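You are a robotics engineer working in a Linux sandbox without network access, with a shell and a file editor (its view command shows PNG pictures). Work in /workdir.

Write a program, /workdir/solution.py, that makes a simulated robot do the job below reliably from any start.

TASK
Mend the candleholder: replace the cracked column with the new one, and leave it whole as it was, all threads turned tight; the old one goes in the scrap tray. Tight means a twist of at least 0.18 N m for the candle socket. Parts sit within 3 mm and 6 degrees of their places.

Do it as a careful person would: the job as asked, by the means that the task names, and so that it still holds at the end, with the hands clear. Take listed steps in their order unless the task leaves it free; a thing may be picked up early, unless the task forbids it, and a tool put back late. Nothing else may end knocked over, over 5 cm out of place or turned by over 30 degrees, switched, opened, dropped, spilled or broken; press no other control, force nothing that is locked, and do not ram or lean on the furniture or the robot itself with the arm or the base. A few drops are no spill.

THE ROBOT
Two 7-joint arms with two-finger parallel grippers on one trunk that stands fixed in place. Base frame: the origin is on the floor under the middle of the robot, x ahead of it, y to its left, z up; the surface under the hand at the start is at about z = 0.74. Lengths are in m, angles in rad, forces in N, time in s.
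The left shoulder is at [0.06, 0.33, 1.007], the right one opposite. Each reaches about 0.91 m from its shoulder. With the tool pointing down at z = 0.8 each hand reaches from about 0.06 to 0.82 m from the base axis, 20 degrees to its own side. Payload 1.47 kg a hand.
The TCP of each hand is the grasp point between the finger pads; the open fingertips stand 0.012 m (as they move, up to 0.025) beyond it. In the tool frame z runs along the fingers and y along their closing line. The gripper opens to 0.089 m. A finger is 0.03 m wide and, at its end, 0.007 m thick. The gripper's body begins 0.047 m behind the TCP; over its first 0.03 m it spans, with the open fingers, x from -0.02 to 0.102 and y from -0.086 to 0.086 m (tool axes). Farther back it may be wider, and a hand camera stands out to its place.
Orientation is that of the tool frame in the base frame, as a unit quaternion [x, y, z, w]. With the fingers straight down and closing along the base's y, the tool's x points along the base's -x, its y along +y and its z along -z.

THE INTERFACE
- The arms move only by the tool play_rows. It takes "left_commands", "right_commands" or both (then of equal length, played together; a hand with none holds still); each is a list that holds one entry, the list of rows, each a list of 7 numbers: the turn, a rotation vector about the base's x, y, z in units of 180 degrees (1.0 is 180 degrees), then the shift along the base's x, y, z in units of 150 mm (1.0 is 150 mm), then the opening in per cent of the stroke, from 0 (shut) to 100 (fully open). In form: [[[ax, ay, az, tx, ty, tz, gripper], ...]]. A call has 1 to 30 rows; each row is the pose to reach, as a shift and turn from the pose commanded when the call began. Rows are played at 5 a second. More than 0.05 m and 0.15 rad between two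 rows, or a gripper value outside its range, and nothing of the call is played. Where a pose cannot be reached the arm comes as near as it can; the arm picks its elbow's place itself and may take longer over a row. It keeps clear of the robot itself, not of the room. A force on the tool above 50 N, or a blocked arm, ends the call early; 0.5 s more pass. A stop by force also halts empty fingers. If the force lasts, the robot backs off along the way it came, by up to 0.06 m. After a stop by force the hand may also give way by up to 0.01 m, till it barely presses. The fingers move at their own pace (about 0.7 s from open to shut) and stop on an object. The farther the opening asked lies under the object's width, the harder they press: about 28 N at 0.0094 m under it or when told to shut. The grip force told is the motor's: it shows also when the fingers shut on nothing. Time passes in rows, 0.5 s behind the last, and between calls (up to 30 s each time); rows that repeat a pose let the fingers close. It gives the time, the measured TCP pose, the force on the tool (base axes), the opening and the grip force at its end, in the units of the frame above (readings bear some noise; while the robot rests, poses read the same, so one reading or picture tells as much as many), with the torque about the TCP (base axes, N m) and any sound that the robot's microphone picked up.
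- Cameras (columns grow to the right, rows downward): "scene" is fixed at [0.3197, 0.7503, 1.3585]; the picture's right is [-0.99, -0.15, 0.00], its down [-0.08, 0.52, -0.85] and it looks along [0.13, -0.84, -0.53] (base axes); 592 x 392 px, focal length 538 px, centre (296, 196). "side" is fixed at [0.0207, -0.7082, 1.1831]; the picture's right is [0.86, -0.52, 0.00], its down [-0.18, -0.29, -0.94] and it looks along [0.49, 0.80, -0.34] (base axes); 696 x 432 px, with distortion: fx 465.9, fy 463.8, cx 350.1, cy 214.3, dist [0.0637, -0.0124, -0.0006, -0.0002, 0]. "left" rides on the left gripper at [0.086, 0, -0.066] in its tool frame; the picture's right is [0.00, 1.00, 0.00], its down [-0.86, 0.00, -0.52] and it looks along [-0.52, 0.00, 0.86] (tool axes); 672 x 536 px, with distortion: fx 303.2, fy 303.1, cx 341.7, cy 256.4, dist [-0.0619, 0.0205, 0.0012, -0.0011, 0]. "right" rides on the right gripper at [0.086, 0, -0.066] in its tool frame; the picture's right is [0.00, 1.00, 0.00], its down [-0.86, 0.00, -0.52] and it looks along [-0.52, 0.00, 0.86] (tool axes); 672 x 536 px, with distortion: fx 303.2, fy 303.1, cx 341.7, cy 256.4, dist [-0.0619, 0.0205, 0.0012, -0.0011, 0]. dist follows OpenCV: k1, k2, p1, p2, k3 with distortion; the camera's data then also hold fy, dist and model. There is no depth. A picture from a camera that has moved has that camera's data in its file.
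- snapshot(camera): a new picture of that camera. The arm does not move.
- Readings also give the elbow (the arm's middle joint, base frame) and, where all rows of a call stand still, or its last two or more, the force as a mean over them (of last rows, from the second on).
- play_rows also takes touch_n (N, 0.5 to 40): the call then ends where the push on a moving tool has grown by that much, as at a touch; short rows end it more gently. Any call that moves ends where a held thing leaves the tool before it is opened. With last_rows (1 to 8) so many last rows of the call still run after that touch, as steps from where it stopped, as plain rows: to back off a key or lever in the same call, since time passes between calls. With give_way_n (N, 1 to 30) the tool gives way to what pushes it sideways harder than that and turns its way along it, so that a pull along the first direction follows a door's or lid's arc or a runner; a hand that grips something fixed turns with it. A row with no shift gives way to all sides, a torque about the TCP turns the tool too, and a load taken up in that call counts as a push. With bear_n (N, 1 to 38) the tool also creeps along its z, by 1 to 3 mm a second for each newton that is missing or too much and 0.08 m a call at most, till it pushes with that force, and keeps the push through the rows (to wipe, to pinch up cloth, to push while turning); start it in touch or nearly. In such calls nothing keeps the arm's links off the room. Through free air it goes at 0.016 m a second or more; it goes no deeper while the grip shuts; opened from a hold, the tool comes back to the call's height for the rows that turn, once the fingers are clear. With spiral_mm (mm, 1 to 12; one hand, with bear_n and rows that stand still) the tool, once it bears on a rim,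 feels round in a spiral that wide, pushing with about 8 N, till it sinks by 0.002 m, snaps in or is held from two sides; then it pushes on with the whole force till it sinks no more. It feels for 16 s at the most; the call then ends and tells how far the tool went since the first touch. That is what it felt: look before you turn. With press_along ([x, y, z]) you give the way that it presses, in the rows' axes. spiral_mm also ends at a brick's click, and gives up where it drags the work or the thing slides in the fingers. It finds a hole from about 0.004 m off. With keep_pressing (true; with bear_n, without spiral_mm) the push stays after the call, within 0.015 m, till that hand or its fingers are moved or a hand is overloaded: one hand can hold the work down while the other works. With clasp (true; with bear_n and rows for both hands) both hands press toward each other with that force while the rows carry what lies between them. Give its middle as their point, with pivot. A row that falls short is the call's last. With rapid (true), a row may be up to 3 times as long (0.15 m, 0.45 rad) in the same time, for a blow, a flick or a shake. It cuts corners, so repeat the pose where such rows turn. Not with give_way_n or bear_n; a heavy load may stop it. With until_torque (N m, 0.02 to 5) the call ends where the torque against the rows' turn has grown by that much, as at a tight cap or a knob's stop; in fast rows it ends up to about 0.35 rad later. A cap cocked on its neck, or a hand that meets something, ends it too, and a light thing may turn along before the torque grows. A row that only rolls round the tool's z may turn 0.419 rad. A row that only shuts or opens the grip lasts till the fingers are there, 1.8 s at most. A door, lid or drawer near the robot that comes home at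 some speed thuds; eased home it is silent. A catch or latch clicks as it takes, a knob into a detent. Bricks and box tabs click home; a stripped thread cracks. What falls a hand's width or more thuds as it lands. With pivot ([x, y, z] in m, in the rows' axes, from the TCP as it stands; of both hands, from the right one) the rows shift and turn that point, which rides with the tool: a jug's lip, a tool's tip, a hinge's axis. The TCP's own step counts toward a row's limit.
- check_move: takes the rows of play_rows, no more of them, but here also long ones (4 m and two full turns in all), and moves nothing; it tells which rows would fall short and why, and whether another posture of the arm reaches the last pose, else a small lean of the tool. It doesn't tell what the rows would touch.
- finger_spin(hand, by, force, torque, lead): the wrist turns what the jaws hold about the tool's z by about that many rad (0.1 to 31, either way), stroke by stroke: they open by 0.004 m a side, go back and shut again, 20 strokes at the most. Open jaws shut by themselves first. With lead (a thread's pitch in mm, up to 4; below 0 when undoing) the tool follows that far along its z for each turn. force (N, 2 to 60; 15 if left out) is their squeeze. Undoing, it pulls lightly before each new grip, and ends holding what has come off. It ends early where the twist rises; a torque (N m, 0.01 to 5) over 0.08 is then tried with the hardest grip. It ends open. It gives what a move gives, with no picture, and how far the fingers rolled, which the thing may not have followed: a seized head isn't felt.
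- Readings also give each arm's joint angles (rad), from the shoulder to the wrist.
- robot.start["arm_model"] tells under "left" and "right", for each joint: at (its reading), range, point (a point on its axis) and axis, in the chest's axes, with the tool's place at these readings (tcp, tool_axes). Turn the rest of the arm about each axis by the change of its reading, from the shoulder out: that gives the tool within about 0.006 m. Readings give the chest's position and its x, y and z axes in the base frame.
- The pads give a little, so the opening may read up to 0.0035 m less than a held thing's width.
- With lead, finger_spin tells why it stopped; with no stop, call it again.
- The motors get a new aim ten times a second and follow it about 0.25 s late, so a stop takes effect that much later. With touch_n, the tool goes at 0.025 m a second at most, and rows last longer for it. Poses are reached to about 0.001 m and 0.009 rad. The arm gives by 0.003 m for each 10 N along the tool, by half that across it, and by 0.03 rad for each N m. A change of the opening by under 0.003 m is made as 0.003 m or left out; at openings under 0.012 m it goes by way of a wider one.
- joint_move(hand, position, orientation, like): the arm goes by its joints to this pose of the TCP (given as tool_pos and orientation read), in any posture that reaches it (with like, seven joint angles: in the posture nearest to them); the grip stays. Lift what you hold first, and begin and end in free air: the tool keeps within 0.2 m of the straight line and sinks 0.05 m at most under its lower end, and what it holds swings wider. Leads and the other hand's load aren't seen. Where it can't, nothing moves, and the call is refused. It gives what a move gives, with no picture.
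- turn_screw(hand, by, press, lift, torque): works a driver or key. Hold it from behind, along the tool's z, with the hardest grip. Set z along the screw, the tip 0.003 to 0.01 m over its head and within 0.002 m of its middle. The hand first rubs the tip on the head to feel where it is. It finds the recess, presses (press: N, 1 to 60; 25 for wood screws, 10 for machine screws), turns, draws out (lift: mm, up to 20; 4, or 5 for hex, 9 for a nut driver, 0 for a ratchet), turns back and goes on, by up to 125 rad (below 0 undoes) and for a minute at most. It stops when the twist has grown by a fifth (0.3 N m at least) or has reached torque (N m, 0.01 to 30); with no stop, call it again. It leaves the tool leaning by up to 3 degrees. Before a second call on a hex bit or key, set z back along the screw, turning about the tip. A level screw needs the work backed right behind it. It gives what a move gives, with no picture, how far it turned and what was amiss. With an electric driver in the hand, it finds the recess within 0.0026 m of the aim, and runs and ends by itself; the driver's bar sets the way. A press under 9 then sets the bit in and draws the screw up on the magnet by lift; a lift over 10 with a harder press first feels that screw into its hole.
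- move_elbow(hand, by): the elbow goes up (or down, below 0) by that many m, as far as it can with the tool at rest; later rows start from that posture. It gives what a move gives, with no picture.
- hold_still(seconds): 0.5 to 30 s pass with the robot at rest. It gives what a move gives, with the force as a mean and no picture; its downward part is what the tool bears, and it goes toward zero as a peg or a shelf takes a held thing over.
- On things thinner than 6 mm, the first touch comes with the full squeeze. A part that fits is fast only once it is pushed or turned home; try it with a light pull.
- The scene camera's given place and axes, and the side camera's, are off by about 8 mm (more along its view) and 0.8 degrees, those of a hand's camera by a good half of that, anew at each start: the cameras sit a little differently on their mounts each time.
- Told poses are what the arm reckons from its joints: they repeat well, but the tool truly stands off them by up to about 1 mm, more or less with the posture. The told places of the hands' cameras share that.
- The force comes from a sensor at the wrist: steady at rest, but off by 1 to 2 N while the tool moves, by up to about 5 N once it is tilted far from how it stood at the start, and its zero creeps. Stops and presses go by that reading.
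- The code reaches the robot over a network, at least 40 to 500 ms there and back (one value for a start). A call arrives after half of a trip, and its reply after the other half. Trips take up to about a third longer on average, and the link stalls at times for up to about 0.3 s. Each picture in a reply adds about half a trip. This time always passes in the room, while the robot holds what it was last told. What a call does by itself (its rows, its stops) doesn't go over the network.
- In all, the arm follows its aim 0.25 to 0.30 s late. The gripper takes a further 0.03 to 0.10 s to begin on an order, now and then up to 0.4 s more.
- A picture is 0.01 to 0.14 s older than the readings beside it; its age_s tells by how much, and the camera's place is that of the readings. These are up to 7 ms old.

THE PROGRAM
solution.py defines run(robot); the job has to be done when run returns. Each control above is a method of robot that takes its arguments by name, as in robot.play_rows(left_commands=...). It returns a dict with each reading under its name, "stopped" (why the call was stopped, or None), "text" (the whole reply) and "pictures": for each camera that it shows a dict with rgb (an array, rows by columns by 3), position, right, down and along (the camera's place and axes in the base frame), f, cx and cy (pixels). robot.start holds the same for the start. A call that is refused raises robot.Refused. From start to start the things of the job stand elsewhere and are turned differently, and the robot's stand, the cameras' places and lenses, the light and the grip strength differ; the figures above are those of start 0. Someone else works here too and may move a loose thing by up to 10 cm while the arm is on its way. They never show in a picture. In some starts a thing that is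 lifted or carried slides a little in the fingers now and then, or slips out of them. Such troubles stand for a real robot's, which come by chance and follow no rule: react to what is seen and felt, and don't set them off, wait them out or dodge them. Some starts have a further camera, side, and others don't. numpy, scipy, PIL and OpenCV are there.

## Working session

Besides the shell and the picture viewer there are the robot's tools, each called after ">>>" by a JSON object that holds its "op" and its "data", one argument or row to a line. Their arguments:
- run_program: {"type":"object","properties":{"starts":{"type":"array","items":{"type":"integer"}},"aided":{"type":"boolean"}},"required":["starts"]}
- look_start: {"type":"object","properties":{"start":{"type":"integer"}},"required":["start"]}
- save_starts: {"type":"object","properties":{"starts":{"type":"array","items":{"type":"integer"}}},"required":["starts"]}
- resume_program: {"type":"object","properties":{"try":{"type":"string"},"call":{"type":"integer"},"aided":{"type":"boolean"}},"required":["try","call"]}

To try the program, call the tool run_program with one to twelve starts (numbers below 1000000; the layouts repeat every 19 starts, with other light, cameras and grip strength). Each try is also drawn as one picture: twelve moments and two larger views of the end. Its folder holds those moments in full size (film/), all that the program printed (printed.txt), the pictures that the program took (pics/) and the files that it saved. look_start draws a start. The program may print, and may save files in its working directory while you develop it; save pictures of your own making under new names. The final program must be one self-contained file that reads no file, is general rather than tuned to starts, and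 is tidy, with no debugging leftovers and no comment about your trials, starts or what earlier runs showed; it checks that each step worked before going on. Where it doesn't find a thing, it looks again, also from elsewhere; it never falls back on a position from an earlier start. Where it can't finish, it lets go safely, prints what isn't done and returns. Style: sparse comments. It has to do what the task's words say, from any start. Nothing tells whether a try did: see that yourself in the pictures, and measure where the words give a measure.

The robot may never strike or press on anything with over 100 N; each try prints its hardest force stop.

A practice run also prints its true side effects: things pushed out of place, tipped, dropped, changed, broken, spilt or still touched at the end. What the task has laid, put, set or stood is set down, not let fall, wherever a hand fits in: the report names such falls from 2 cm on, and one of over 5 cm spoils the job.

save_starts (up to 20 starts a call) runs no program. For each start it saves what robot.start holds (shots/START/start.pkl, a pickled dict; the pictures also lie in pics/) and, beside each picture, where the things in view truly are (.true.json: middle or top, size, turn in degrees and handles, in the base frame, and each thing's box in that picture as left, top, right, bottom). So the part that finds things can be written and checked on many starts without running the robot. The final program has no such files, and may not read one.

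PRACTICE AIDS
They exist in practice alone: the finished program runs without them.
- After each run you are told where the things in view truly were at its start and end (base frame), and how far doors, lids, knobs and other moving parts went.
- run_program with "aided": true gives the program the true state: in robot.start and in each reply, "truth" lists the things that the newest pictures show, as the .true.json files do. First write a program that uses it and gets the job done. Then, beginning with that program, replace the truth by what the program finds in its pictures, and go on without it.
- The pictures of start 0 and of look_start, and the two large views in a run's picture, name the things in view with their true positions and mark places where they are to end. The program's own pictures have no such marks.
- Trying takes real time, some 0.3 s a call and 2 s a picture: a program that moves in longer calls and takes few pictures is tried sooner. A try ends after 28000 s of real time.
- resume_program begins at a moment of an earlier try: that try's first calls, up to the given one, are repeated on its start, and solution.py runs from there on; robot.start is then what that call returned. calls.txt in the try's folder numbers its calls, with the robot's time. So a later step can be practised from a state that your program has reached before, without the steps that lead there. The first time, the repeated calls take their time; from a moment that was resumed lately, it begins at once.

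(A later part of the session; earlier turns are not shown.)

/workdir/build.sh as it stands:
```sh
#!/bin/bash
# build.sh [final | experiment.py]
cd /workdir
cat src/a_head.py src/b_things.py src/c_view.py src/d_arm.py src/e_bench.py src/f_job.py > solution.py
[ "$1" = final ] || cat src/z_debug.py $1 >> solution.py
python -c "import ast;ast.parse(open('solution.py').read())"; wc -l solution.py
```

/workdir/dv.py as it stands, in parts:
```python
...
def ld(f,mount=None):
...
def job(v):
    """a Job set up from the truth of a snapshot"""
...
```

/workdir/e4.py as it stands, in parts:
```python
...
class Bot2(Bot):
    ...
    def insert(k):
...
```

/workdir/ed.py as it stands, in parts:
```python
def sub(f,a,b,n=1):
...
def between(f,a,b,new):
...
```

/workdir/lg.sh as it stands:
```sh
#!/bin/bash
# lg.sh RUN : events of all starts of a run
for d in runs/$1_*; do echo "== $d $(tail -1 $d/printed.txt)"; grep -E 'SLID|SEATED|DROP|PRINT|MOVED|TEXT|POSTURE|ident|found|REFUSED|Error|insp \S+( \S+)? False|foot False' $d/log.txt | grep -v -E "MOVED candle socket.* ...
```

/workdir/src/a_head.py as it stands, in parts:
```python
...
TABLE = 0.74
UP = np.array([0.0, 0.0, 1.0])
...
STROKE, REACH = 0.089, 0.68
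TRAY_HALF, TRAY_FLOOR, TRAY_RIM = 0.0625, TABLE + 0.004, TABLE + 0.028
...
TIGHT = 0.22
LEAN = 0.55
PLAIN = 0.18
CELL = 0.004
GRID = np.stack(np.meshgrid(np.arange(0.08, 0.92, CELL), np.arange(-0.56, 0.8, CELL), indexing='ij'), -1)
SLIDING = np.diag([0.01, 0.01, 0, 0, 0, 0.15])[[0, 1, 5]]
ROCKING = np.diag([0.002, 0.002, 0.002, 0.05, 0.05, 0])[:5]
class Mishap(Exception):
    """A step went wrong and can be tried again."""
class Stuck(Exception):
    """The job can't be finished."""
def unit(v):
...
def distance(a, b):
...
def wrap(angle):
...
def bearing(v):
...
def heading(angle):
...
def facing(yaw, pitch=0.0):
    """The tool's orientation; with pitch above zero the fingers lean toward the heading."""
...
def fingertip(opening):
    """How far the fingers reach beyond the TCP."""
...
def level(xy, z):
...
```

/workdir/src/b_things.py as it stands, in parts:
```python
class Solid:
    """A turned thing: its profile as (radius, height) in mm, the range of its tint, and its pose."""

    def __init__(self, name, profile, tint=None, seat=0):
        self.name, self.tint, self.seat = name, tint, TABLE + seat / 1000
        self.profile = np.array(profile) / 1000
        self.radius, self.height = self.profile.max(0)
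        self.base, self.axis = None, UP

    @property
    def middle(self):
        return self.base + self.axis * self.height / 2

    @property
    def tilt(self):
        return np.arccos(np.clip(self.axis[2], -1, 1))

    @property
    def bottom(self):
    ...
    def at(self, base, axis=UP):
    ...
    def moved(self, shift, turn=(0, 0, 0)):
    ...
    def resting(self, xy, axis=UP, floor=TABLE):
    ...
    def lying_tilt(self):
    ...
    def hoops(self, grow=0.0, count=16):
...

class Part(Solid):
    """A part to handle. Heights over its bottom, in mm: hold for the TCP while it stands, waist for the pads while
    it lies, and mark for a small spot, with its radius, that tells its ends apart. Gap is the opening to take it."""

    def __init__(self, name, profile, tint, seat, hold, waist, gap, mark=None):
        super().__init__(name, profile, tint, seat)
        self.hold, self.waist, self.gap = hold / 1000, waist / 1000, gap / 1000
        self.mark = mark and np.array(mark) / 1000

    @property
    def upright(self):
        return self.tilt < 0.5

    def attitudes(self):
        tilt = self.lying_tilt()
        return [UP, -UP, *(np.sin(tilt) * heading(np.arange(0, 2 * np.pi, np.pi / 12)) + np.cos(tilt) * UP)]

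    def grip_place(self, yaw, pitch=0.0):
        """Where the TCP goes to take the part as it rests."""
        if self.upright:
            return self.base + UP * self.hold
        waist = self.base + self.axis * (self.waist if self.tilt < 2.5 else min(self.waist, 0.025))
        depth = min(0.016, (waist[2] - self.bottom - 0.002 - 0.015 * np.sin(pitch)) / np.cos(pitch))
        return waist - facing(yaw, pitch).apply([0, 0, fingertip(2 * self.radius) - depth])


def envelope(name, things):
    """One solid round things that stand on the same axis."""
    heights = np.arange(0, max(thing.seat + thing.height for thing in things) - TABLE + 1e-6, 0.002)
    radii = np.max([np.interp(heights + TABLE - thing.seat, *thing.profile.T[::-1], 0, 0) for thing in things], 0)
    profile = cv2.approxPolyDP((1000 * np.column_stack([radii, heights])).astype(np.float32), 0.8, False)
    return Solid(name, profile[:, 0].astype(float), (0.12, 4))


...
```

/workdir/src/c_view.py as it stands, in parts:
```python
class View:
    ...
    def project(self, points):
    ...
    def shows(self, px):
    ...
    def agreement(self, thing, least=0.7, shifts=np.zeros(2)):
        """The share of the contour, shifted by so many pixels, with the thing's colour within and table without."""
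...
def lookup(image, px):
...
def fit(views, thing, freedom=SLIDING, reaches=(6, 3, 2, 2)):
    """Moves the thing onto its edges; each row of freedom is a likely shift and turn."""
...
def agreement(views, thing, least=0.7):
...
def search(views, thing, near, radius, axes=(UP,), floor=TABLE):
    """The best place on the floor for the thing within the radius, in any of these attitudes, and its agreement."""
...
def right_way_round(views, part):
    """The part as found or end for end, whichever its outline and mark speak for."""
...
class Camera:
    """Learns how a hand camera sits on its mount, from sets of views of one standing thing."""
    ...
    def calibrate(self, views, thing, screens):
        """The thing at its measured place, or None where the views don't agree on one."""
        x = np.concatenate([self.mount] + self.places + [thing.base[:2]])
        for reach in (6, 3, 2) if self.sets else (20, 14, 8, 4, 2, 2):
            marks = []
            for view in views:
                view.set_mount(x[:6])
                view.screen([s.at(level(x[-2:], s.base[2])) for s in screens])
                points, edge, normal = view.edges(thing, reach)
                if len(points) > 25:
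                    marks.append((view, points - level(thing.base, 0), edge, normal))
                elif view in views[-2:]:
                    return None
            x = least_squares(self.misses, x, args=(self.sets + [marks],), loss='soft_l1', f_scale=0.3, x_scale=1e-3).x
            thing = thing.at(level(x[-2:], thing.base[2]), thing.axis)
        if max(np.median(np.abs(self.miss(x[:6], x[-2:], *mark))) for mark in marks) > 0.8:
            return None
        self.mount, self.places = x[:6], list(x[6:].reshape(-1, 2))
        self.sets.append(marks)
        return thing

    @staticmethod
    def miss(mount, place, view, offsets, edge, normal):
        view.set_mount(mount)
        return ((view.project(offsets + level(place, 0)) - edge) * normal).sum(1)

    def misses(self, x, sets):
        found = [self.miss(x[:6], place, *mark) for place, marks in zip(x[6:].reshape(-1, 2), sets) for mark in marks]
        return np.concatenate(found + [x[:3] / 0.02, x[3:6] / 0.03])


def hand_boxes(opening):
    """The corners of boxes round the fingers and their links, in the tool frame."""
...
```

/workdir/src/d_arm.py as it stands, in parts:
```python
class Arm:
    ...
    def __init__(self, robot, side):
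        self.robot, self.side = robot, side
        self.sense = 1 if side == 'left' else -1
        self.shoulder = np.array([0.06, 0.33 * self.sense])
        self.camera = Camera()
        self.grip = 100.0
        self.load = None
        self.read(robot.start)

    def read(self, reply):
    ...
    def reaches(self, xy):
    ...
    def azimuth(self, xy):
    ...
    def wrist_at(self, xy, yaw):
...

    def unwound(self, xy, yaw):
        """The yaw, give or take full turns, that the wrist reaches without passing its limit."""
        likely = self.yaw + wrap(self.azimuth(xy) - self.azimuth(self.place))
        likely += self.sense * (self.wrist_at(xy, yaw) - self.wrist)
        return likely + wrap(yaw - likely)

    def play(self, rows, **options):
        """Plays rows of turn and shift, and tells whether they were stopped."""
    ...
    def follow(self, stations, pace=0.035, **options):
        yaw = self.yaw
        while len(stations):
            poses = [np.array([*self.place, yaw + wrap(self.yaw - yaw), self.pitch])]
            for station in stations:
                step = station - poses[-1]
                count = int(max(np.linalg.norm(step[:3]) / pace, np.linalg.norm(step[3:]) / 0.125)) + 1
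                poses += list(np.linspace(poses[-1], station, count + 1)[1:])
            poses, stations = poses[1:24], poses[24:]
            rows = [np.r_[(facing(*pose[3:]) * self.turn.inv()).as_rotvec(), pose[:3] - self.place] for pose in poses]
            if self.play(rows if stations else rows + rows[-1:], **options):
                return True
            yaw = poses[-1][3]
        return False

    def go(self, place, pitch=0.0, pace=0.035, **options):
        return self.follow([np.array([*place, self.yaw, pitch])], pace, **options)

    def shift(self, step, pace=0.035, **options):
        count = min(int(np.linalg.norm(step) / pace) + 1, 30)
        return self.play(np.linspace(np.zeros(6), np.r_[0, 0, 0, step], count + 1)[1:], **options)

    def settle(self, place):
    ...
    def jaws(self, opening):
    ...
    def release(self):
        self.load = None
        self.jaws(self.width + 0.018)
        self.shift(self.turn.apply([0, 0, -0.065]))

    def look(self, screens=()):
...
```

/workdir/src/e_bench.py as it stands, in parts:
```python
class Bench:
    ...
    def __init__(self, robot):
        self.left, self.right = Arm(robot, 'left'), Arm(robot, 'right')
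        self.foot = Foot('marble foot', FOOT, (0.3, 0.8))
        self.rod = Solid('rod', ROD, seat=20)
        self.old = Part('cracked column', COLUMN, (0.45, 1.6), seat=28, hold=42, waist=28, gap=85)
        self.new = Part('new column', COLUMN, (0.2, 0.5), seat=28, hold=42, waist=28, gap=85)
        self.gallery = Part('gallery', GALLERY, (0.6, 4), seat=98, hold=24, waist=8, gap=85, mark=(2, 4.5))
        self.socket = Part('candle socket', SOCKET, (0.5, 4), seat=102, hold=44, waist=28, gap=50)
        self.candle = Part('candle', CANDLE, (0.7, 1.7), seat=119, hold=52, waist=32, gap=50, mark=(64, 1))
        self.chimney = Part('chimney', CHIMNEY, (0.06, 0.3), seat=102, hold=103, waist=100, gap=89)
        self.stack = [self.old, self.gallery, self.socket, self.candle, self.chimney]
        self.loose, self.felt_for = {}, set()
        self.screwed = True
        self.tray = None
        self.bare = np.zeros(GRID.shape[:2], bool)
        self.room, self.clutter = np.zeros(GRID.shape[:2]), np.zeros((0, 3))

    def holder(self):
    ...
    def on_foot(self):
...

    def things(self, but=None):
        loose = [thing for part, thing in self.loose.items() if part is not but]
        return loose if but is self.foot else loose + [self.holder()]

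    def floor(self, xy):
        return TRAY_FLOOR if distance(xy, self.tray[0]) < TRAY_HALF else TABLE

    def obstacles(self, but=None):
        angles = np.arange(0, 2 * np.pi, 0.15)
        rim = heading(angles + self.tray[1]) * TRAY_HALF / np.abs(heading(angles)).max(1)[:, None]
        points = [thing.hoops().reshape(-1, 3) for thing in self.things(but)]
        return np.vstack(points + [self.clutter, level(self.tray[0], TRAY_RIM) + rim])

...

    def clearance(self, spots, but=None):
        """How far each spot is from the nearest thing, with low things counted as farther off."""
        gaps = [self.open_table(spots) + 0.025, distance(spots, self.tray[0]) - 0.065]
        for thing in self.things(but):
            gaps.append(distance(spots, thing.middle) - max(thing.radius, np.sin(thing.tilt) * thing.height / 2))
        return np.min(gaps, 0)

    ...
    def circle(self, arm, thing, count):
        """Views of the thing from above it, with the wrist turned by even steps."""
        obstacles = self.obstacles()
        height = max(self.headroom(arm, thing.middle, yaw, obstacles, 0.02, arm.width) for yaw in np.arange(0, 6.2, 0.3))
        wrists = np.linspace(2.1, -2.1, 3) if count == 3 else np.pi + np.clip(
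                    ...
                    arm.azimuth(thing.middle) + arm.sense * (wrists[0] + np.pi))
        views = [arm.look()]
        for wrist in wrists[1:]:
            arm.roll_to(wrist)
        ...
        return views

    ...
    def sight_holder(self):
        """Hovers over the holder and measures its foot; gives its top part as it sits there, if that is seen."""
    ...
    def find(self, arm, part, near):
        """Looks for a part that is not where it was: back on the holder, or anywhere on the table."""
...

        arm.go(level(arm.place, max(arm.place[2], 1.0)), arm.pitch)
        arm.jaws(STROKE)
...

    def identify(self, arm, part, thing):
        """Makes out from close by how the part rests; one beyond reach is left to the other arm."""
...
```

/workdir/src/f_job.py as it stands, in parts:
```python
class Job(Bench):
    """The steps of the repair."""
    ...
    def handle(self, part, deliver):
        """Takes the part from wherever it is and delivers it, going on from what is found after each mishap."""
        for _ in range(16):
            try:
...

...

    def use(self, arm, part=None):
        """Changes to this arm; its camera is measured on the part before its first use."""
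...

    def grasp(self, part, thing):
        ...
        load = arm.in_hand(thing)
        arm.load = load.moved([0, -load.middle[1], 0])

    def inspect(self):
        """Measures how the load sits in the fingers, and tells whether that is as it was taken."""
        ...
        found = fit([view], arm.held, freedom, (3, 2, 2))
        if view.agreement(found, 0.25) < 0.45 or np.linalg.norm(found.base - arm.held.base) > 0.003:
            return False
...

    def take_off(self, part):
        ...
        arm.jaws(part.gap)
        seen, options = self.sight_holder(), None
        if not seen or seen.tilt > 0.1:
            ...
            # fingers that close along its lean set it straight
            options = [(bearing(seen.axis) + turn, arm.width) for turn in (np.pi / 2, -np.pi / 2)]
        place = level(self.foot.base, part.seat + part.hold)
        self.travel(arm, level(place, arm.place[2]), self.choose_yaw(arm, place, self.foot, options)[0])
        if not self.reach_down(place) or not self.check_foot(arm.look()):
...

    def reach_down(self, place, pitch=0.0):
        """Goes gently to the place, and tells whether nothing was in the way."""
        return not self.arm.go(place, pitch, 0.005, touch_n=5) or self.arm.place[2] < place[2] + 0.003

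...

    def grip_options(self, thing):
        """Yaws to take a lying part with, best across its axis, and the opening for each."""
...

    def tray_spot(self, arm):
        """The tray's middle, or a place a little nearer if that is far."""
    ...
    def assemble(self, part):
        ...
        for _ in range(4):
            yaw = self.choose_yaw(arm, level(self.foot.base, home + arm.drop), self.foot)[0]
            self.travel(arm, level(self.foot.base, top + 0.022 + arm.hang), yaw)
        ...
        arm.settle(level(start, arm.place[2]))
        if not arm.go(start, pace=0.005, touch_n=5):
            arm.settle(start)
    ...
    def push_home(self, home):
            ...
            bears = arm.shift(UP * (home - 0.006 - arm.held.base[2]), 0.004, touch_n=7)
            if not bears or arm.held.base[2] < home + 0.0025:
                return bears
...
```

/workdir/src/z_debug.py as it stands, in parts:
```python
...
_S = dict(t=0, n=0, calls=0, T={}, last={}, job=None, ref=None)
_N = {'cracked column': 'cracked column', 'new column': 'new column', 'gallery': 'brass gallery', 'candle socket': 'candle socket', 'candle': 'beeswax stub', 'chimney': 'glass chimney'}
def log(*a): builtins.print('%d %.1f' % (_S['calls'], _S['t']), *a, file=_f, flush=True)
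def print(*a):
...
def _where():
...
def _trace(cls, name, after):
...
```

View /workdir/v/s.jpg

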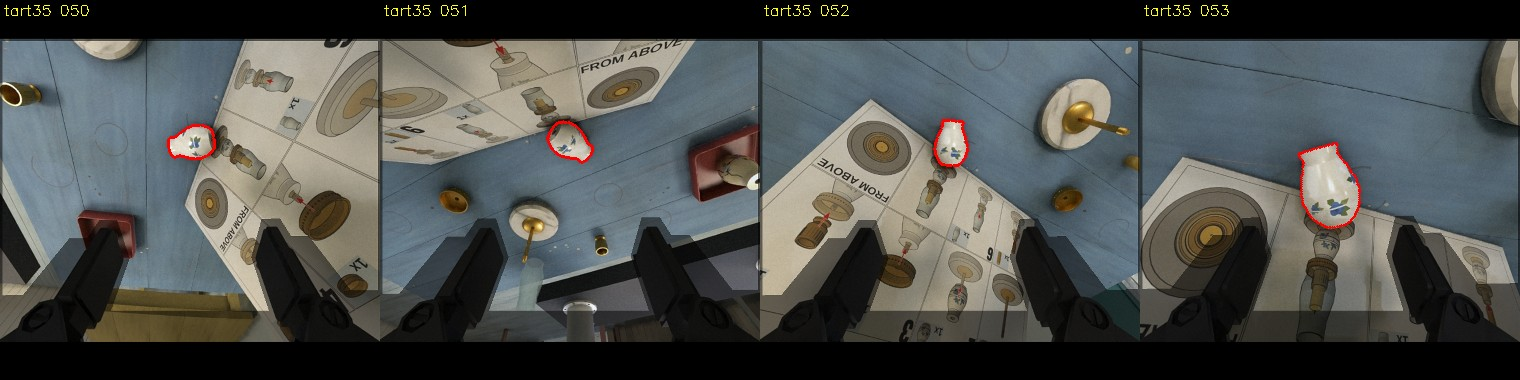

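```bash
cd /workdir && cp -r src src_bak1 && python - <<'E'
exec(open('ed.py').read())
# ---- head
sub('a_head.py',"LEAN = 0.55\n","LEAN, LEAN_BACK, SIDEWAYS = 0.55, -1.22, 1.4\n")
sub('a_head.py',"SLIDING = ","BODY = [np.array([[-0.022, -0.086, -0.13], [0.112, 0.086, -0.045]]),\n        np.array([[-0.055, -0.086, -0.32], [0.06, 0.086, -0.075]])]\nSLIDING = ")
# ---- things
between('b_things.py','class Part(Solid):','    @property\n    def upright','''class Part(Solid):
    """A part to handle. Heights over its bottom, in mm: hold for the TCP while it stands, waist for the pads while
    it lies, and mark for a small spot, with its radius, that tells its ends apart. Gap is the opening to take it;
    slack is how far it may have slid in the fingers and still be told from one that stops on a rim."""

    def __init__(self, name, profile, tint, seat, hold, waist, gap, slack, mark=None):
        super().__init__(name, profile, tint, seat)
        self.hold, self.waist, self.gap, self.slack = np.array([hold, waist, gap, slack]) / 1000
        self.mark = mark and np.array(mark) / 1000

''')
between('b_things.py','    def grip_place(self','\n\ndef envelope','''    def grip_place(self, yaw, pitch):
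        """Where the TCP goes to take the part as it rests."""
        if self.upright:
            return self.base + UP * self.hold
        waist = self.base + self.axis * (self.waist if self.tilt < 2.5 else min(self.waist, 0.025))
        depth = min(0.016, (waist[2] - self.bottom - 0.002 - 0.015 * abs(np.sin(pitch))) / np.cos(pitch))
        return waist - facing(yaw, pitch).apply([0, 0, fingertip(2 * self.radius) - depth])

    def landing_pitch(self):
        """For a load, the hand's pitch that sets it upright if the hand can lean so far, or else lays it flat."""
        upright, lying = np.arctan2(-self.axis[0], -self.axis[2]), self.lying_tilt()
        for pitch in wrap(upright + np.array([0, lying, -lying])):
            if abs(self.axis[1]) < 0.5 and LEAN_BACK - 0.12 < pitch < LEAN + 0.05:
                return max(pitch, LEAN_BACK) if abs(pitch) > 0.1 else 0.0
        return 0.0
''')
# ---- view
sub('c_view.py',"""        x = np.concatenate([self.mount] + self.places + [thing.base[:2]])
""","""        views = [view for view in views[:-2] if view.shows(view.project(thing.middle))] + views[-2:]
        x = np.concatenate([self.mount] + self.places + [thing.base[:2]])
""")
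sub('c_view.py',"for mark in marks) > 0.8:","for mark in marks[-2:]) > 0.8:")
# ---- arm
sub('d_arm.py',"        self.grip = 100.0\n","        self.grip, self.lean = 100.0, 0.0\n")
sub('d_arm.py',"            self.load = None\n            raise Mishap","            self.load = None\n            self.jaws(0.022)\n            raise Mishap")
sub('d_arm.py',"        yaw = self.yaw\n        while","        yaw, self.lean = self.yaw, stations[-1][4]\n        while")
between('d_arm.py','    def go(self','    def shift','''    def go(self, place, pace=0.035, **options):
        return self.follow([np.array([*place, self.yaw, self.lean])], pace, **options)

''')
sub('d_arm.py',"self.shift(self.turn.apply([0, 0, -0.065]))","self.shift(UP * 0.065)")
sub('d_arm.py',"    def unwound(self",'''    def yaw_for(self, xy, wrist):
        return self.azimuth(xy) + self.sense * (wrist + np.pi)

    def yaws(self):
        """All ways to turn the hand, the most comfortable first."""
        return self.sense * np.pi / 2 + np.radians(sorted(range(-165, 181, 15), key=abs))

    def unwound(self''')
# ---- bench
sub('e_bench.py',"hold=42, waist=28, gap=85)","hold=42, waist=28, gap=85, slack=20)",0)
sub('e_bench.py',"waist=8, gap=85, mark","waist=8, gap=85, slack=8, mark")
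sub('e_bench.py',"hold=44, waist=28, gap=50)","hold=44, waist=28, gap=50, slack=2.5)")
sub('e_bench.py',"waist=32, gap=50, mark","waist=32, gap=50, slack=10, mark")
sub('e_bench.py',"waist=100, gap=89)","waist=100, gap=89, slack=7)")
between('e_bench.py','    def things(self','    def floor','''    def things(self, *but):
        loose = [thing for part, thing in self.loose.items() if part not in but]
        return loose if self.foot in but else loose + [self.holder()]

''')
sub('e_bench.py',"def obstacles(self, but=None):","def obstacles(self, *but):")
sub('e_bench.py',"for thing in self.things(but)]\n        return np.vstack","for thing in self.things(*but)]\n        return np.vstack")
between('e_bench.py','    def clearance(self','    @staticmethod\n    def overfly','''    def free_spots(self, arms, room):
        """Places where these arms can set a part down and take it again, the roomy ones next to the holder first."""
        spots = GRID[::4, ::4].reshape(-1, 2)
        open_table = self.room[::4, ::4].ravel()
        gaps = [open_table + 0.025, distance(spots, self.tray[0]) - 0.065]
        for thing in self.things():
            gaps.append(distance(spots, thing.middle) - max(thing.radius, np.sin(thing.tilt) * thing.height / 2))
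        cost = distance(spots, self.foot.base) + 10 * np.maximum(room - np.min(gaps, 0), 0)
        cost += 30 * np.maximum(0.08 - open_table, 0)
        for arm in arms:
            cost += 10 * (np.abs(distance(spots, arm.shoulder) - 0.44) > 0.19)
        return spots[np.argsort(cost)]

    @staticmethod
    def headroom(arm, pose, obstacles, margin, opening):
        """How high the TCP must be, in an otherwise like pose, for the hand and its load to clear the obstacles."""
        boxes = BODY + [np.vstack([box, box * [1, -1, 1]]) for box in hand_boxes(opening)[:3]]
        if arm.load:
            boxes.append(np.vstack([*arm.load.hoops(), [0, 0, arm.load.height + 0.005]]))
        near = obstacles[distance(obstacles, pose) < 0.17 + 0.25 * abs(pose[4])]
        axes, height = facing(*pose[3:]).as_matrix(), 0.0
        for box in boxes:
            bounds = np.array([box.min(0) - margin, box.max(0) + margin])
            crossings = (bounds[:, None] - level(near - pose[:3], 0) @ axes) / (axes[2] + 1e-9)
            under, over = crossings.min(0).max(1), crossings.max(0).min(1)
            height = (near[:, 2] - under)[under < over].max(initial=height)
        return height

    def choose(self, arm, options, *but):
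        """The first option, of pose and opening, that leaves the hand room, or the least cramped; and if it does."""
        obstacles = self.obstacles(*but)
        options = [(pose, opening) for pose, opening in options if abs(arm.wrist_at(pose, pose[3])) < 2.6]
        for margin in 0.022, 0.01, 0.002:
            lacks = []
            for pose, opening in options:
                lacks.append(self.headroom(arm, pose, obstacles, margin, opening) - pose[2])
                if lacks[-1] < 0:
                    return pose, opening, True
        return *options[np.argmin(lacks)], False

    def choose_yaw(self, arm, place, *but, among=None):
        options = [(np.array([*place, yaw, 0]), arm.width) for yaw in (arm.yaws() if among is None else among)]
        return self.choose(arm, options, *but)[0][3]

    def travel(self, arm, place, yaw):
        """Takes the hand, upright, to the place or over it, no higher than the things on the way ask for."""
        goal = np.array([*place, arm.unwound(place, yaw), 0])
        length = distance(place, arm.place)
        path = np.linspace(arm.pose, goal, int(max(length / 0.02, *np.abs(goal - arm.pose)[3:] / 0.12)) + 2)
        obstacles = self.obstacles()
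        needs = np.array([self.headroom(arm, pose, obstacles, 0.02, arm.width) for pose in path])
        run = np.linspace(0, length, len(path))
        path[:, 2] = np.maximum(path[:, 2], (needs - 1.5 * np.abs(run - run[:, None])).max(1))
        path[1:-1, 2] = ndimage.maximum_filter1d(path[:, 2], 3)[1:-1]
        goal[2] = max(goal[2], self.headroom(arm, goal, obstacles, 0.002, arm.width))
        if arm.follow([*path, goal]) or distance(arm.place, place) > 0.025:
            raise Mishap('the hand did not get there')

    def tip(self, arm, pitch):
        """Pitches the hand, at a height where it and its load can swing."""
        if pitch != arm.lean:
            poses, obstacles = np.linspace(arm.pose, [*arm.pose[:4], pitch], 6), self.obstacles()
            needs = [self.headroom(arm, pose, obstacles, 0.008, arm.width) for pose in poses]
            poses[:, 2] = max(*needs, arm.place[2], TABLE + 0.03 + (arm.hang if arm.load else 0))
            arm.follow([poses[0], poses[-1]])

''')
between('e_bench.py',"        height = max(self.headroom(arm, thing.middle","        views = [arm.look()]","""        height = max(self.headroom(arm, np.array([*thing.middle, yaw, 0]), obstacles, 0.018, arm.width) for yaw in arm.yaws())
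        wrists = np.linspace(2.1, -2.1, 3) if count == 3 else np.pi + np.clip(
            arm.wrist_at(thing.middle, arm.sense * np.pi / 2), -2.4, -0.7) - np.array([0, np.pi])
        self.travel(arm, level(thing.middle, max(height, thing.top + 0.045)), arm.yaw_for(thing.middle, wrists[0]))
""")
sub('e_bench.py',"arm.go(level(arm.place, max(arm.place[2], 1.0)), arm.pitch)","arm.go(level(arm.place, max(arm.place[2], 1.0)))")
# ---- job
between('f_job.py',"        for _ in range(16):","    def use(self",'''        for _ in range(24):
            try:
                if self.arm.load:
                    self.park(part)
                elif part not in self.stack and part not in self.loose:
                    self.find(self.arm, part, self.arm.place[:2])
                elif self.fetch(part, deliver):
                    return deliver(part)
            except Mishap as mishap:
                print(f'Trouble with the {part.name}: {mishap}.')
        raise Stuck(f'too many mishaps with the {part.name}')

    def fetch(self, part, deliver):
        """Takes the part in hand, and tells whether it can be delivered so or has to be set down first."""
        needed = self.right if deliver == self.discard and not self.left.reaches(self.tray_spot(self.left)) else self.left
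        if part in self.stack:
            self.use(self.left)
            self.take_off(part)
        else:
            arms = [arm for arm in (needed, self.left, self.right) if arm.reaches(self.loose[part].middle)]
            if not arms:
                raise Stuck(f'the {part.name} is out of reach')
            self.use(arms[0], part)
            neighbour = self.in_the_way(part)
            if neighbour:
                self.handle(neighbour, self.park)
                return False
            self.pick(part)
        return deliver == self.park or self.arm is needed and (deliver == self.discard or self.arm.load.tilt > 3)

''')
sub('f_job.py',"        arm.load = load.moved([0, -load.middle[1], 0])\n","""        axis = unit(load.axis * ([1, 0, 1] if abs(load.axis[1]) < 0.7 else [0, 1, 0]))
        arm.load = load.at(load.middle * [1, 0, 1] - axis * load.height / 2, axis)
""")
sub('f_job.py',"view.agreement(found, 0.25) < 0.45","view.agreement(found, 0.25) < 0.25")
sub('f_job.py',"seen, options = self.sight_holder(), None","seen, yaws = self.sight_holder(), None")
sub('f_job.py',"options = [(bearing(seen.axis) + turn, arm.width) for turn in (np.pi / 2, -np.pi / 2)]","yaws = bearing(seen.axis) + np.array([np.pi / 2, -np.pi / 2])")
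sub('f_job.py',"self.choose_yaw(arm, place, self.foot, options)[0])","self.choose_yaw(arm, place, self.foot, among=yaws))")
sub('f_job.py',"def reach_down(self, place, pitch=0.0):","def reach_down(self, place):")
sub('f_job.py',"self.arm.go(place, pitch, 0.005, touch_n=5)","self.arm.go(place, 0.005, touch_n=5)")
between('f_job.py',"    def grip_options(self","    def tray_spot",'''    def grips(self, part):
        """Poses and openings to take a loose part with; for a fallen one, first those that let it be stood up."""
        thing = self.loose[part]
        if abs(thing.axis[2]) > 0.5:
            pitches = (0, LEAN / 2, -LEAN) if thing.upright else (LEAN, 0)
            ways = [(yaw, pitch, part.gap) for pitch in pitches for yaw in self.arm.yaws()]
        else:
            turns = np.radians([180, 0, 165, -165, 15, -15, 90, -90, 150, -150, 30, -30])
            widths = thing.height * np.abs(np.sin(turns)) + 2 * thing.radius * np.abs(np.cos(turns))
            ways = [(bearing(thing.axis) + turn, pitch, min(width + 0.025, STROKE)) for pitch in (0, LEAN, -LEAN)
                    for turn, width in zip(turns, widths) if width < STROKE - 0.012]
            if part is not self.old:
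                ways.insert(0, (ways[0][0], LEAN, ways[0][2]))
        return [(np.array([*thing.grip_place(yaw, pitch), yaw, pitch]), opening) for yaw, pitch, opening in ways]

    def in_the_way(self, part):
        """A standing part that has to go before the hand can get at this one, or None."""
        if not self.choose(self.arm, self.grips(part), part)[2]:
            for other, thing in self.loose.items():
                if other not in (part, self.old) and thing.upright and self.choose(self.arm, self.grips(part), part, other)[2]:
                    return other
        return None

    def sight_part(self, part):
        """Hovers over the part, turned and opened so as to take it, and measures its place; gives the pitch."""
        arm = self.arm
        arm.jaws(part.gap)
        for _ in range(4):
            thing = self.loose[part]
            pose, opening, _ = self.choose(arm, self.grips(part), part)
            self.travel(arm, level(pose, thing.top + 0.045), pose[3])
            view = arm.look(self.things(part))
            for radius, enough in (0.04, 0.5), (0.15, 0.7):
                found, score = search([view], part, thing.middle, radius, [thing.axis], thing.bottom)
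                if score > enough:
                    break
            else:
                break
            self.loose[part] = found
            if distance(found.middle, thing.middle) < 0.012:
                if abs(opening - arm.width) > 0.004:
                    arm.jaws(opening)
                return pose[4]
            if not arm.reaches(found.middle):
                raise Mishap('it has been moved out of reach')
        del self.loose[part]
        raise Mishap('it is not where it was')

    def pick(self, part):
        """Takes the part from the table."""
        arm = self.arm
        self.tip(arm, self.sight_part(part))
        thing = self.loose.pop(part)
        arm.go(level(thing.grip_place(arm.yaw, arm.lean), arm.place[2]))
        there = self.reach_down(thing.grip_place(arm.yaw, arm.lean))
        if there and not arm.lean:
            view = arm.look(self.things())
            thing = fit([view], thing)
            there = view.agreement(thing, 1) > 0.27
        if not there:
            arm.shift(UP * 0.07)
            raise Mishap('it is not where it was')
        arm.settle(thing.grip_place(arm.yaw, arm.lean))
        self.grasp(part, thing)
        arm.shift(UP * 0.03, 0.01)
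        self.tip(arm, 0.0)

    def carry(self, xy, yaw=None):
        """Brings the load a little over the floor, with the hand so turned that it can go on down."""
        arm, floor = self.arm, self.floor(xy)
        if yaw is None:
            yaw = self.choose_yaw(arm, level(xy, floor + arm.drop))
        self.travel(arm, level(xy, (TABLE if floor == TABLE else TRAY_RIM) + 0.024 + arm.hang), yaw)

    def set_down(self, xy, pitch=0.0):
        """Sets the load on the floor by touch and lets go; gives it as it should rest there."""
        arm, floor = self.arm, self.floor(xy)
        self.tip(arm, pitch)
        if not pitch and distance(xy, arm.held.middle) > 0.006:
            arm.go(arm.place + level(xy - arm.held.middle[:2], 0))
        if not arm.shift(UP * (floor - 0.02 - arm.held.bottom), 0.004, touch_n=3):
            raise Mishap('it did not touch down')
        if arm.held.bottom > floor + (0.02 if pitch else 0.01) and self.inspect():
            self.room[distance(GRID, xy) < 0.1] = 0
            arm.shift(UP * 0.03)
            raise Mishap('something is in its way')
        held = arm.held
        arm.release()
        if pitch:
            arm.go(level(arm.place, max(arm.place[2], held.top + 0.06)))
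            self.tip(arm, 0.0)
        return held.resting(held.middle, max(held.attitudes(), key=lambda axis: axis @ held.axis), floor)

    def leave(self, part, thing):
        """Checks that the part rests where it was put."""
        view = self.arm.look(self.things())
        found, score = search([view], part, thing.middle, 0.04, [thing.axis], thing.bottom)
        if score > 0.7 and thing.upright and right_way_round([view], found).upright:
            self.loose[part] = found
        elif not self.identify(self.arm, part, found if score > 0.7 else thing):
            raise Mishap('it does not rest where it was put')

    def park(self, part):
        """Sets the load down in the open: upright if the grip allows, else lying so that the next grip will."""
        arm, load = self.arm, self.arm.load
        arms = [self.left, self.right] if arm is self.right or part is self.old else [self.left]
        pitch = load.landing_pitch()
        if load.tilt > 3:
            spot, yaw = self.free_spots(arms, 0.115)[0], None
        else:
            # the hand leans across the line from the shoulder, where the wrist has the range for it
            spots = self.free_spots(arms, 0.15)
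            spots = spots[np.abs(distance(spots, arm.shoulder) - 0.49) < 0.07][:160]
            offset = np.arctan2(-load.axis[1], load.axis[0])
            options = [(np.array([*xy, TABLE + 0.03, arm.yaw_for(xy, wrist) - offset, pitch]), arm.width)
                       for xy in spots for wrist in (SIDEWAYS, -SIDEWAYS)]
            pose = self.choose(arm, options)[0]
            spot, yaw = pose[:2], pose[3]
        self.carry(spot, yaw)
        self.leave(part, self.set_down(spot, pitch))

''')
sub('f_job.py',"home + arm.drop), self.foot)[0]","home + arm.drop), self.foot)")
sub('f_job.py',"arm.go(start, pace=0.005, touch_n=5)","arm.go(start, 0.005, touch_n=5)")
sub('f_job.py',"arm.held.base[2] < home + 0.0025","arm.held.base[2] < home + arm.load.slack")
E
grep -n "open_table\|clearance\|roomy\|stand_up\|pace=" src/[a-f]_*.py | grep -v a_vis
python - <<'E'
exec(open('/workdir/ed.py').read())
import os; os.chdir('/workdir')
between('e_bench.py','    def open_table(self','    def free_spots','')
E
cat > t35.py <<'E'
from dv import *
views=[ld(f'runs/018_start37/snap_{n:03d}_*') for n in range(5)]
J=job(views[0]); J.stack=[J.old,J.gallery,J.socket,J.candle,J.chimney]
h=envelope('c',[J.foot,J.rod]+J.stack)
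print([search([v],h,(.45,.1),.6)[1] for v in views[:2]])
J.foot.base=max((search([v],h,(.45,.1),.6) for v in views[:2]),key=lambda f:f[1])[0].base
c=Camera(); r=c.calibrate(views,J.foot,J.on_foot()); print(r and r.base, views[0].T['marble foot']['centre'], c.mount*1e3, [len(m[1]) for m in c.sets[0]])
E
python t35.py
```

```text
src/d_arm.py:78:    def follow(self, stations, pace=0.035, **options):
src/d_arm.py:93:    def go(self, place, pace=0.035, **options):
src/d_arm.py:96:    def shift(self, step, pace=0.035, **options):
src/d_arm.py:106:    def roll(self, angle, pace=0.4, **options):
src/e_bench.py:54:    def open_table(self, spots):
src/e_bench.py:59:        """Places where these arms can set a part down and take it again, the roomy ones next to the holder first."""
src/e_bench.py:61:        open_table = self.room[::4, ::4].ravel()
src/e_bench.py:62:        gaps = [open_table + 0.025, distance(spots, self.tray[0]) - 0.065]
src/e_bench.py:66:        cost += 30 * np.maximum(0.08 - open_table, 0)
src/f_job.py:147:                stopped = arm.go(place + UP * 0.005, pace=0.001, touch_n=10)
src/f_job.py:151:                arm.go(place, pace=0.002)
[np.float64(1.0), np.float64(0.21422301398383248)]
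[0.62 0.16 0.74] [0.618, 0.159, 0.796] [ 1.55 -1.84  2.75 -2.72 -4.29  6.08] [101, 118, 117, 117]
```

```bash
cd /workdir && cat > x5.py <<'E'
_rng = None; _done = set()
_assemble = Job.assemble
def assemble(self, part):
    global _rng
    if _rng is None: _rng = np.random.default_rng(int(np.asarray(self.left.robot.start['pictures']['left']['rgb'])[:9, :9].sum()))
    if part in _done: return _assemble(self, part)
    _done.add(part); arm = self.left
    while True:
        xy = self.foot.base[:2] + _rng.uniform(0.085, 0.2) * heading(_rng.uniform(0, 6.28))[:2]
        if 0.3 < distance(xy, arm.shoulder) < 0.6 and lookup(self.room, (xy - GRID[0, 0])[::-1] / CELL) > 0.07 and distance(xy, self.tray[0]) > 0.11 and all(distance(xy, t.middle) > 0.07 for t in self.loose.values()): break
    yaw = arm.yaw_for(xy, _rng.choice([-1, 1]) * _rng.uniform(1.0, 1.9))
    self.travel(arm, level(xy, TABLE + 0.03 + arm.hang), yaw); self.tip(arm, -_rng.uniform(0.8, 1.1))
    arm.load = None; arm.jaws(arm.width + 0.015); arm.play(np.zeros((8, 6)))
    t = _S['T'][_N[part.name]]
    log('DROP', part.name, np.round(arm.place, 3).tolist(), '->', t['centre'], 'tilt', t['tilt'], 'off foot %.3f' % distance(t['centre'], self.foot.base))
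    raise Mishap('tumbled')
Job.assemble = assemble
_trace(Bench, 'choose', lambda s, r, arm, o, *b: (r[0][4] or not r[2]) and log('  CHOSE', r[0], 'j7 %.1f' % arm.wrist_at(r[0], r[0][3]), r[1:], _where()[-2:]))
_trace(Job, 'set_down', lambda s, r, xy, p=0: p and log('  PUT', r.name, 'pitch %.2f' % p, r.axis, _S['T'][_N[r.name]]['tilt'], _S['last']['left_elbow']))
E
sed -i "s/'SLID|SEATED|/'SLID|CHOSE|PUT|Traceback|SEATED|/" lg.sh; ./build.sh x5.py
```

```text
1327 solution.py
```

>>> {"op": "run_program", "data": {
  "starts": [37,41,42],
  "aided": true
}}

```text
start 37: the program ran to its end; ended at 1088 s after 535 calls; force stops 0; side effects: none; picture: runs/020_start37/film.png
truly, at the start (base frame, m): marble foot middle [0.618, 0.159, 0.796], turned -37.0 degrees; new column middle [0.374, 0.035, 0.775], turned 120.0 degrees; brass gallery middle [0.618, 0.159, 0.846], turned -37.0 degrees; beeswax stub middle [0.618, 0.159, 0.889], turned -37.0 degrees; glass chimney middle [0.618, 0.159, 0.902], turned -37.0 degrees; candle socket middle [0.618, 0.159, 0.862], turned -37.0 degrees; cracked column middle [0.618, 0.159, 0.803], turned -37.0 degrees; lamp scrap top [0.445, -0.133, 0.744], turned -110.0 degrees; scrap tray middle [0.445, -0.133, 0.754], turned -110.0 degrees
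truly, at the end (base frame, m): 
Stopped: too many mishaps with the gallery. Not done:
t 1087.7 calls 535 pics 115 cpu 86

start 41: the program ran to its end; ended at 738 s after 413 calls; force stops 0; side effects: none; picture: runs/020_start41/film.png
truly, at the start (base frame, m): marble foot middle [0.363, 0.036, 0.796], turned -96.0 degrees; new column middle [0.483, 0.146, 0.775], turned 120.0 degrees; brass gallery middle [0.363, 0.036, 0.846], turned -96.0 degrees; beeswax stub middle [0.363, 0.036, 0.889], turned -96.0 degrees; glass chimney middle [0.363, 0.036, 0.902], turned -96.0 degrees; candle socket middle [0.363, 0.036, 0.862], turned -96.0 degrees; cracked column middle [0.363, 0.036, 0.803], turned -96.0 degrees; lamp scrap top [0.385, -0.131, 0.744], turned -152.0 degrees; scrap tray middle [0.385, -0.131, 0.754], turned -152.0 degrees
truly, at the end (base frame, m): marble foot middle [0.364, 0.036, 0.796], turned -96.0 degrees; new column middle [0.512, 0.159, 0.765], turned 1.0 degrees; brass gallery middle [0.321, 0.368, 0.748], turned -20.0 degrees; beeswax stub middle [0.529, -0.017, 0.77], turned -97.0 degrees; glass chimney middle [0.336, 0.207, 0.8], turned -97.0 degrees; candle socket middle [0.448, 0.304, 0.76], turned -78.0 degrees; cracked column middle [0.388, -0.129, 0.779], turned -100.0 degrees; lamp scrap top [0.385, -0.131, 0.744], turned -152.0 degrees
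Stopped: too many mishaps with the new column. Not done:
t 738.0 calls 413 pics 105 cpu 91

start 42: the program ran to its end; ended at 651 s after 312 calls; force stops 0; side effects: none; picture: runs/020_start42/film.png
truly, at the start (base frame, m): marble foot middle [0.386, 0.154, 0.796], turned -168.0 degrees; new column middle [0.47, 0.026, 0.775], turned -154.0 degrees; brass gallery middle [0.386, 0.154, 0.846], turned -168.0 degrees; beeswax stub middle [0.386, 0.154, 0.889], turned -168.0 degrees; glass chimney middle [0.386, 0.154, 0.902], turned -168.0 degrees; candle socket middle [0.386, 0.154, 0.862], turned -168.0 degrees; cracked column middle [0.386, 0.154, 0.803], turned -168.0 degrees; lamp scrap top [0.38, -0.17, 0.744], turned -90.0 degrees; scrap tray middle [0.38, -0.17, 0.754], turned -90.0 degrees; leaflet middle [0.685, 0.14, 0.873], turned -107.0 degrees
truly, at the end (base frame, m): marble foot middle [0.387, 0.155, 0.796], turned -166.0 degrees; new column middle [0.386, 0.156, 0.803], turned 52.0 degrees; brass gallery middle [0.191, -0.018, 0.748], turned 117.0 degrees; beeswax stub middle [0.304, -0.002, 0.77], turned -168.0 degrees; glass chimney middle [0.432, 0.32, 0.8], turned -168.0 degrees; candle socket middle [0.304, 0.399, 0.76], turned 59.0 degrees; cracked column middle [0.381, -0.177, 0.779], turned -167.0 degrees; lamp scrap top [0.38, -0.17, 0.744], turned -90.0 degrees
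Stopped: the gallery is not to be seen. Not done:
t 650.9 calls 312 pics 69 cpu 52
```

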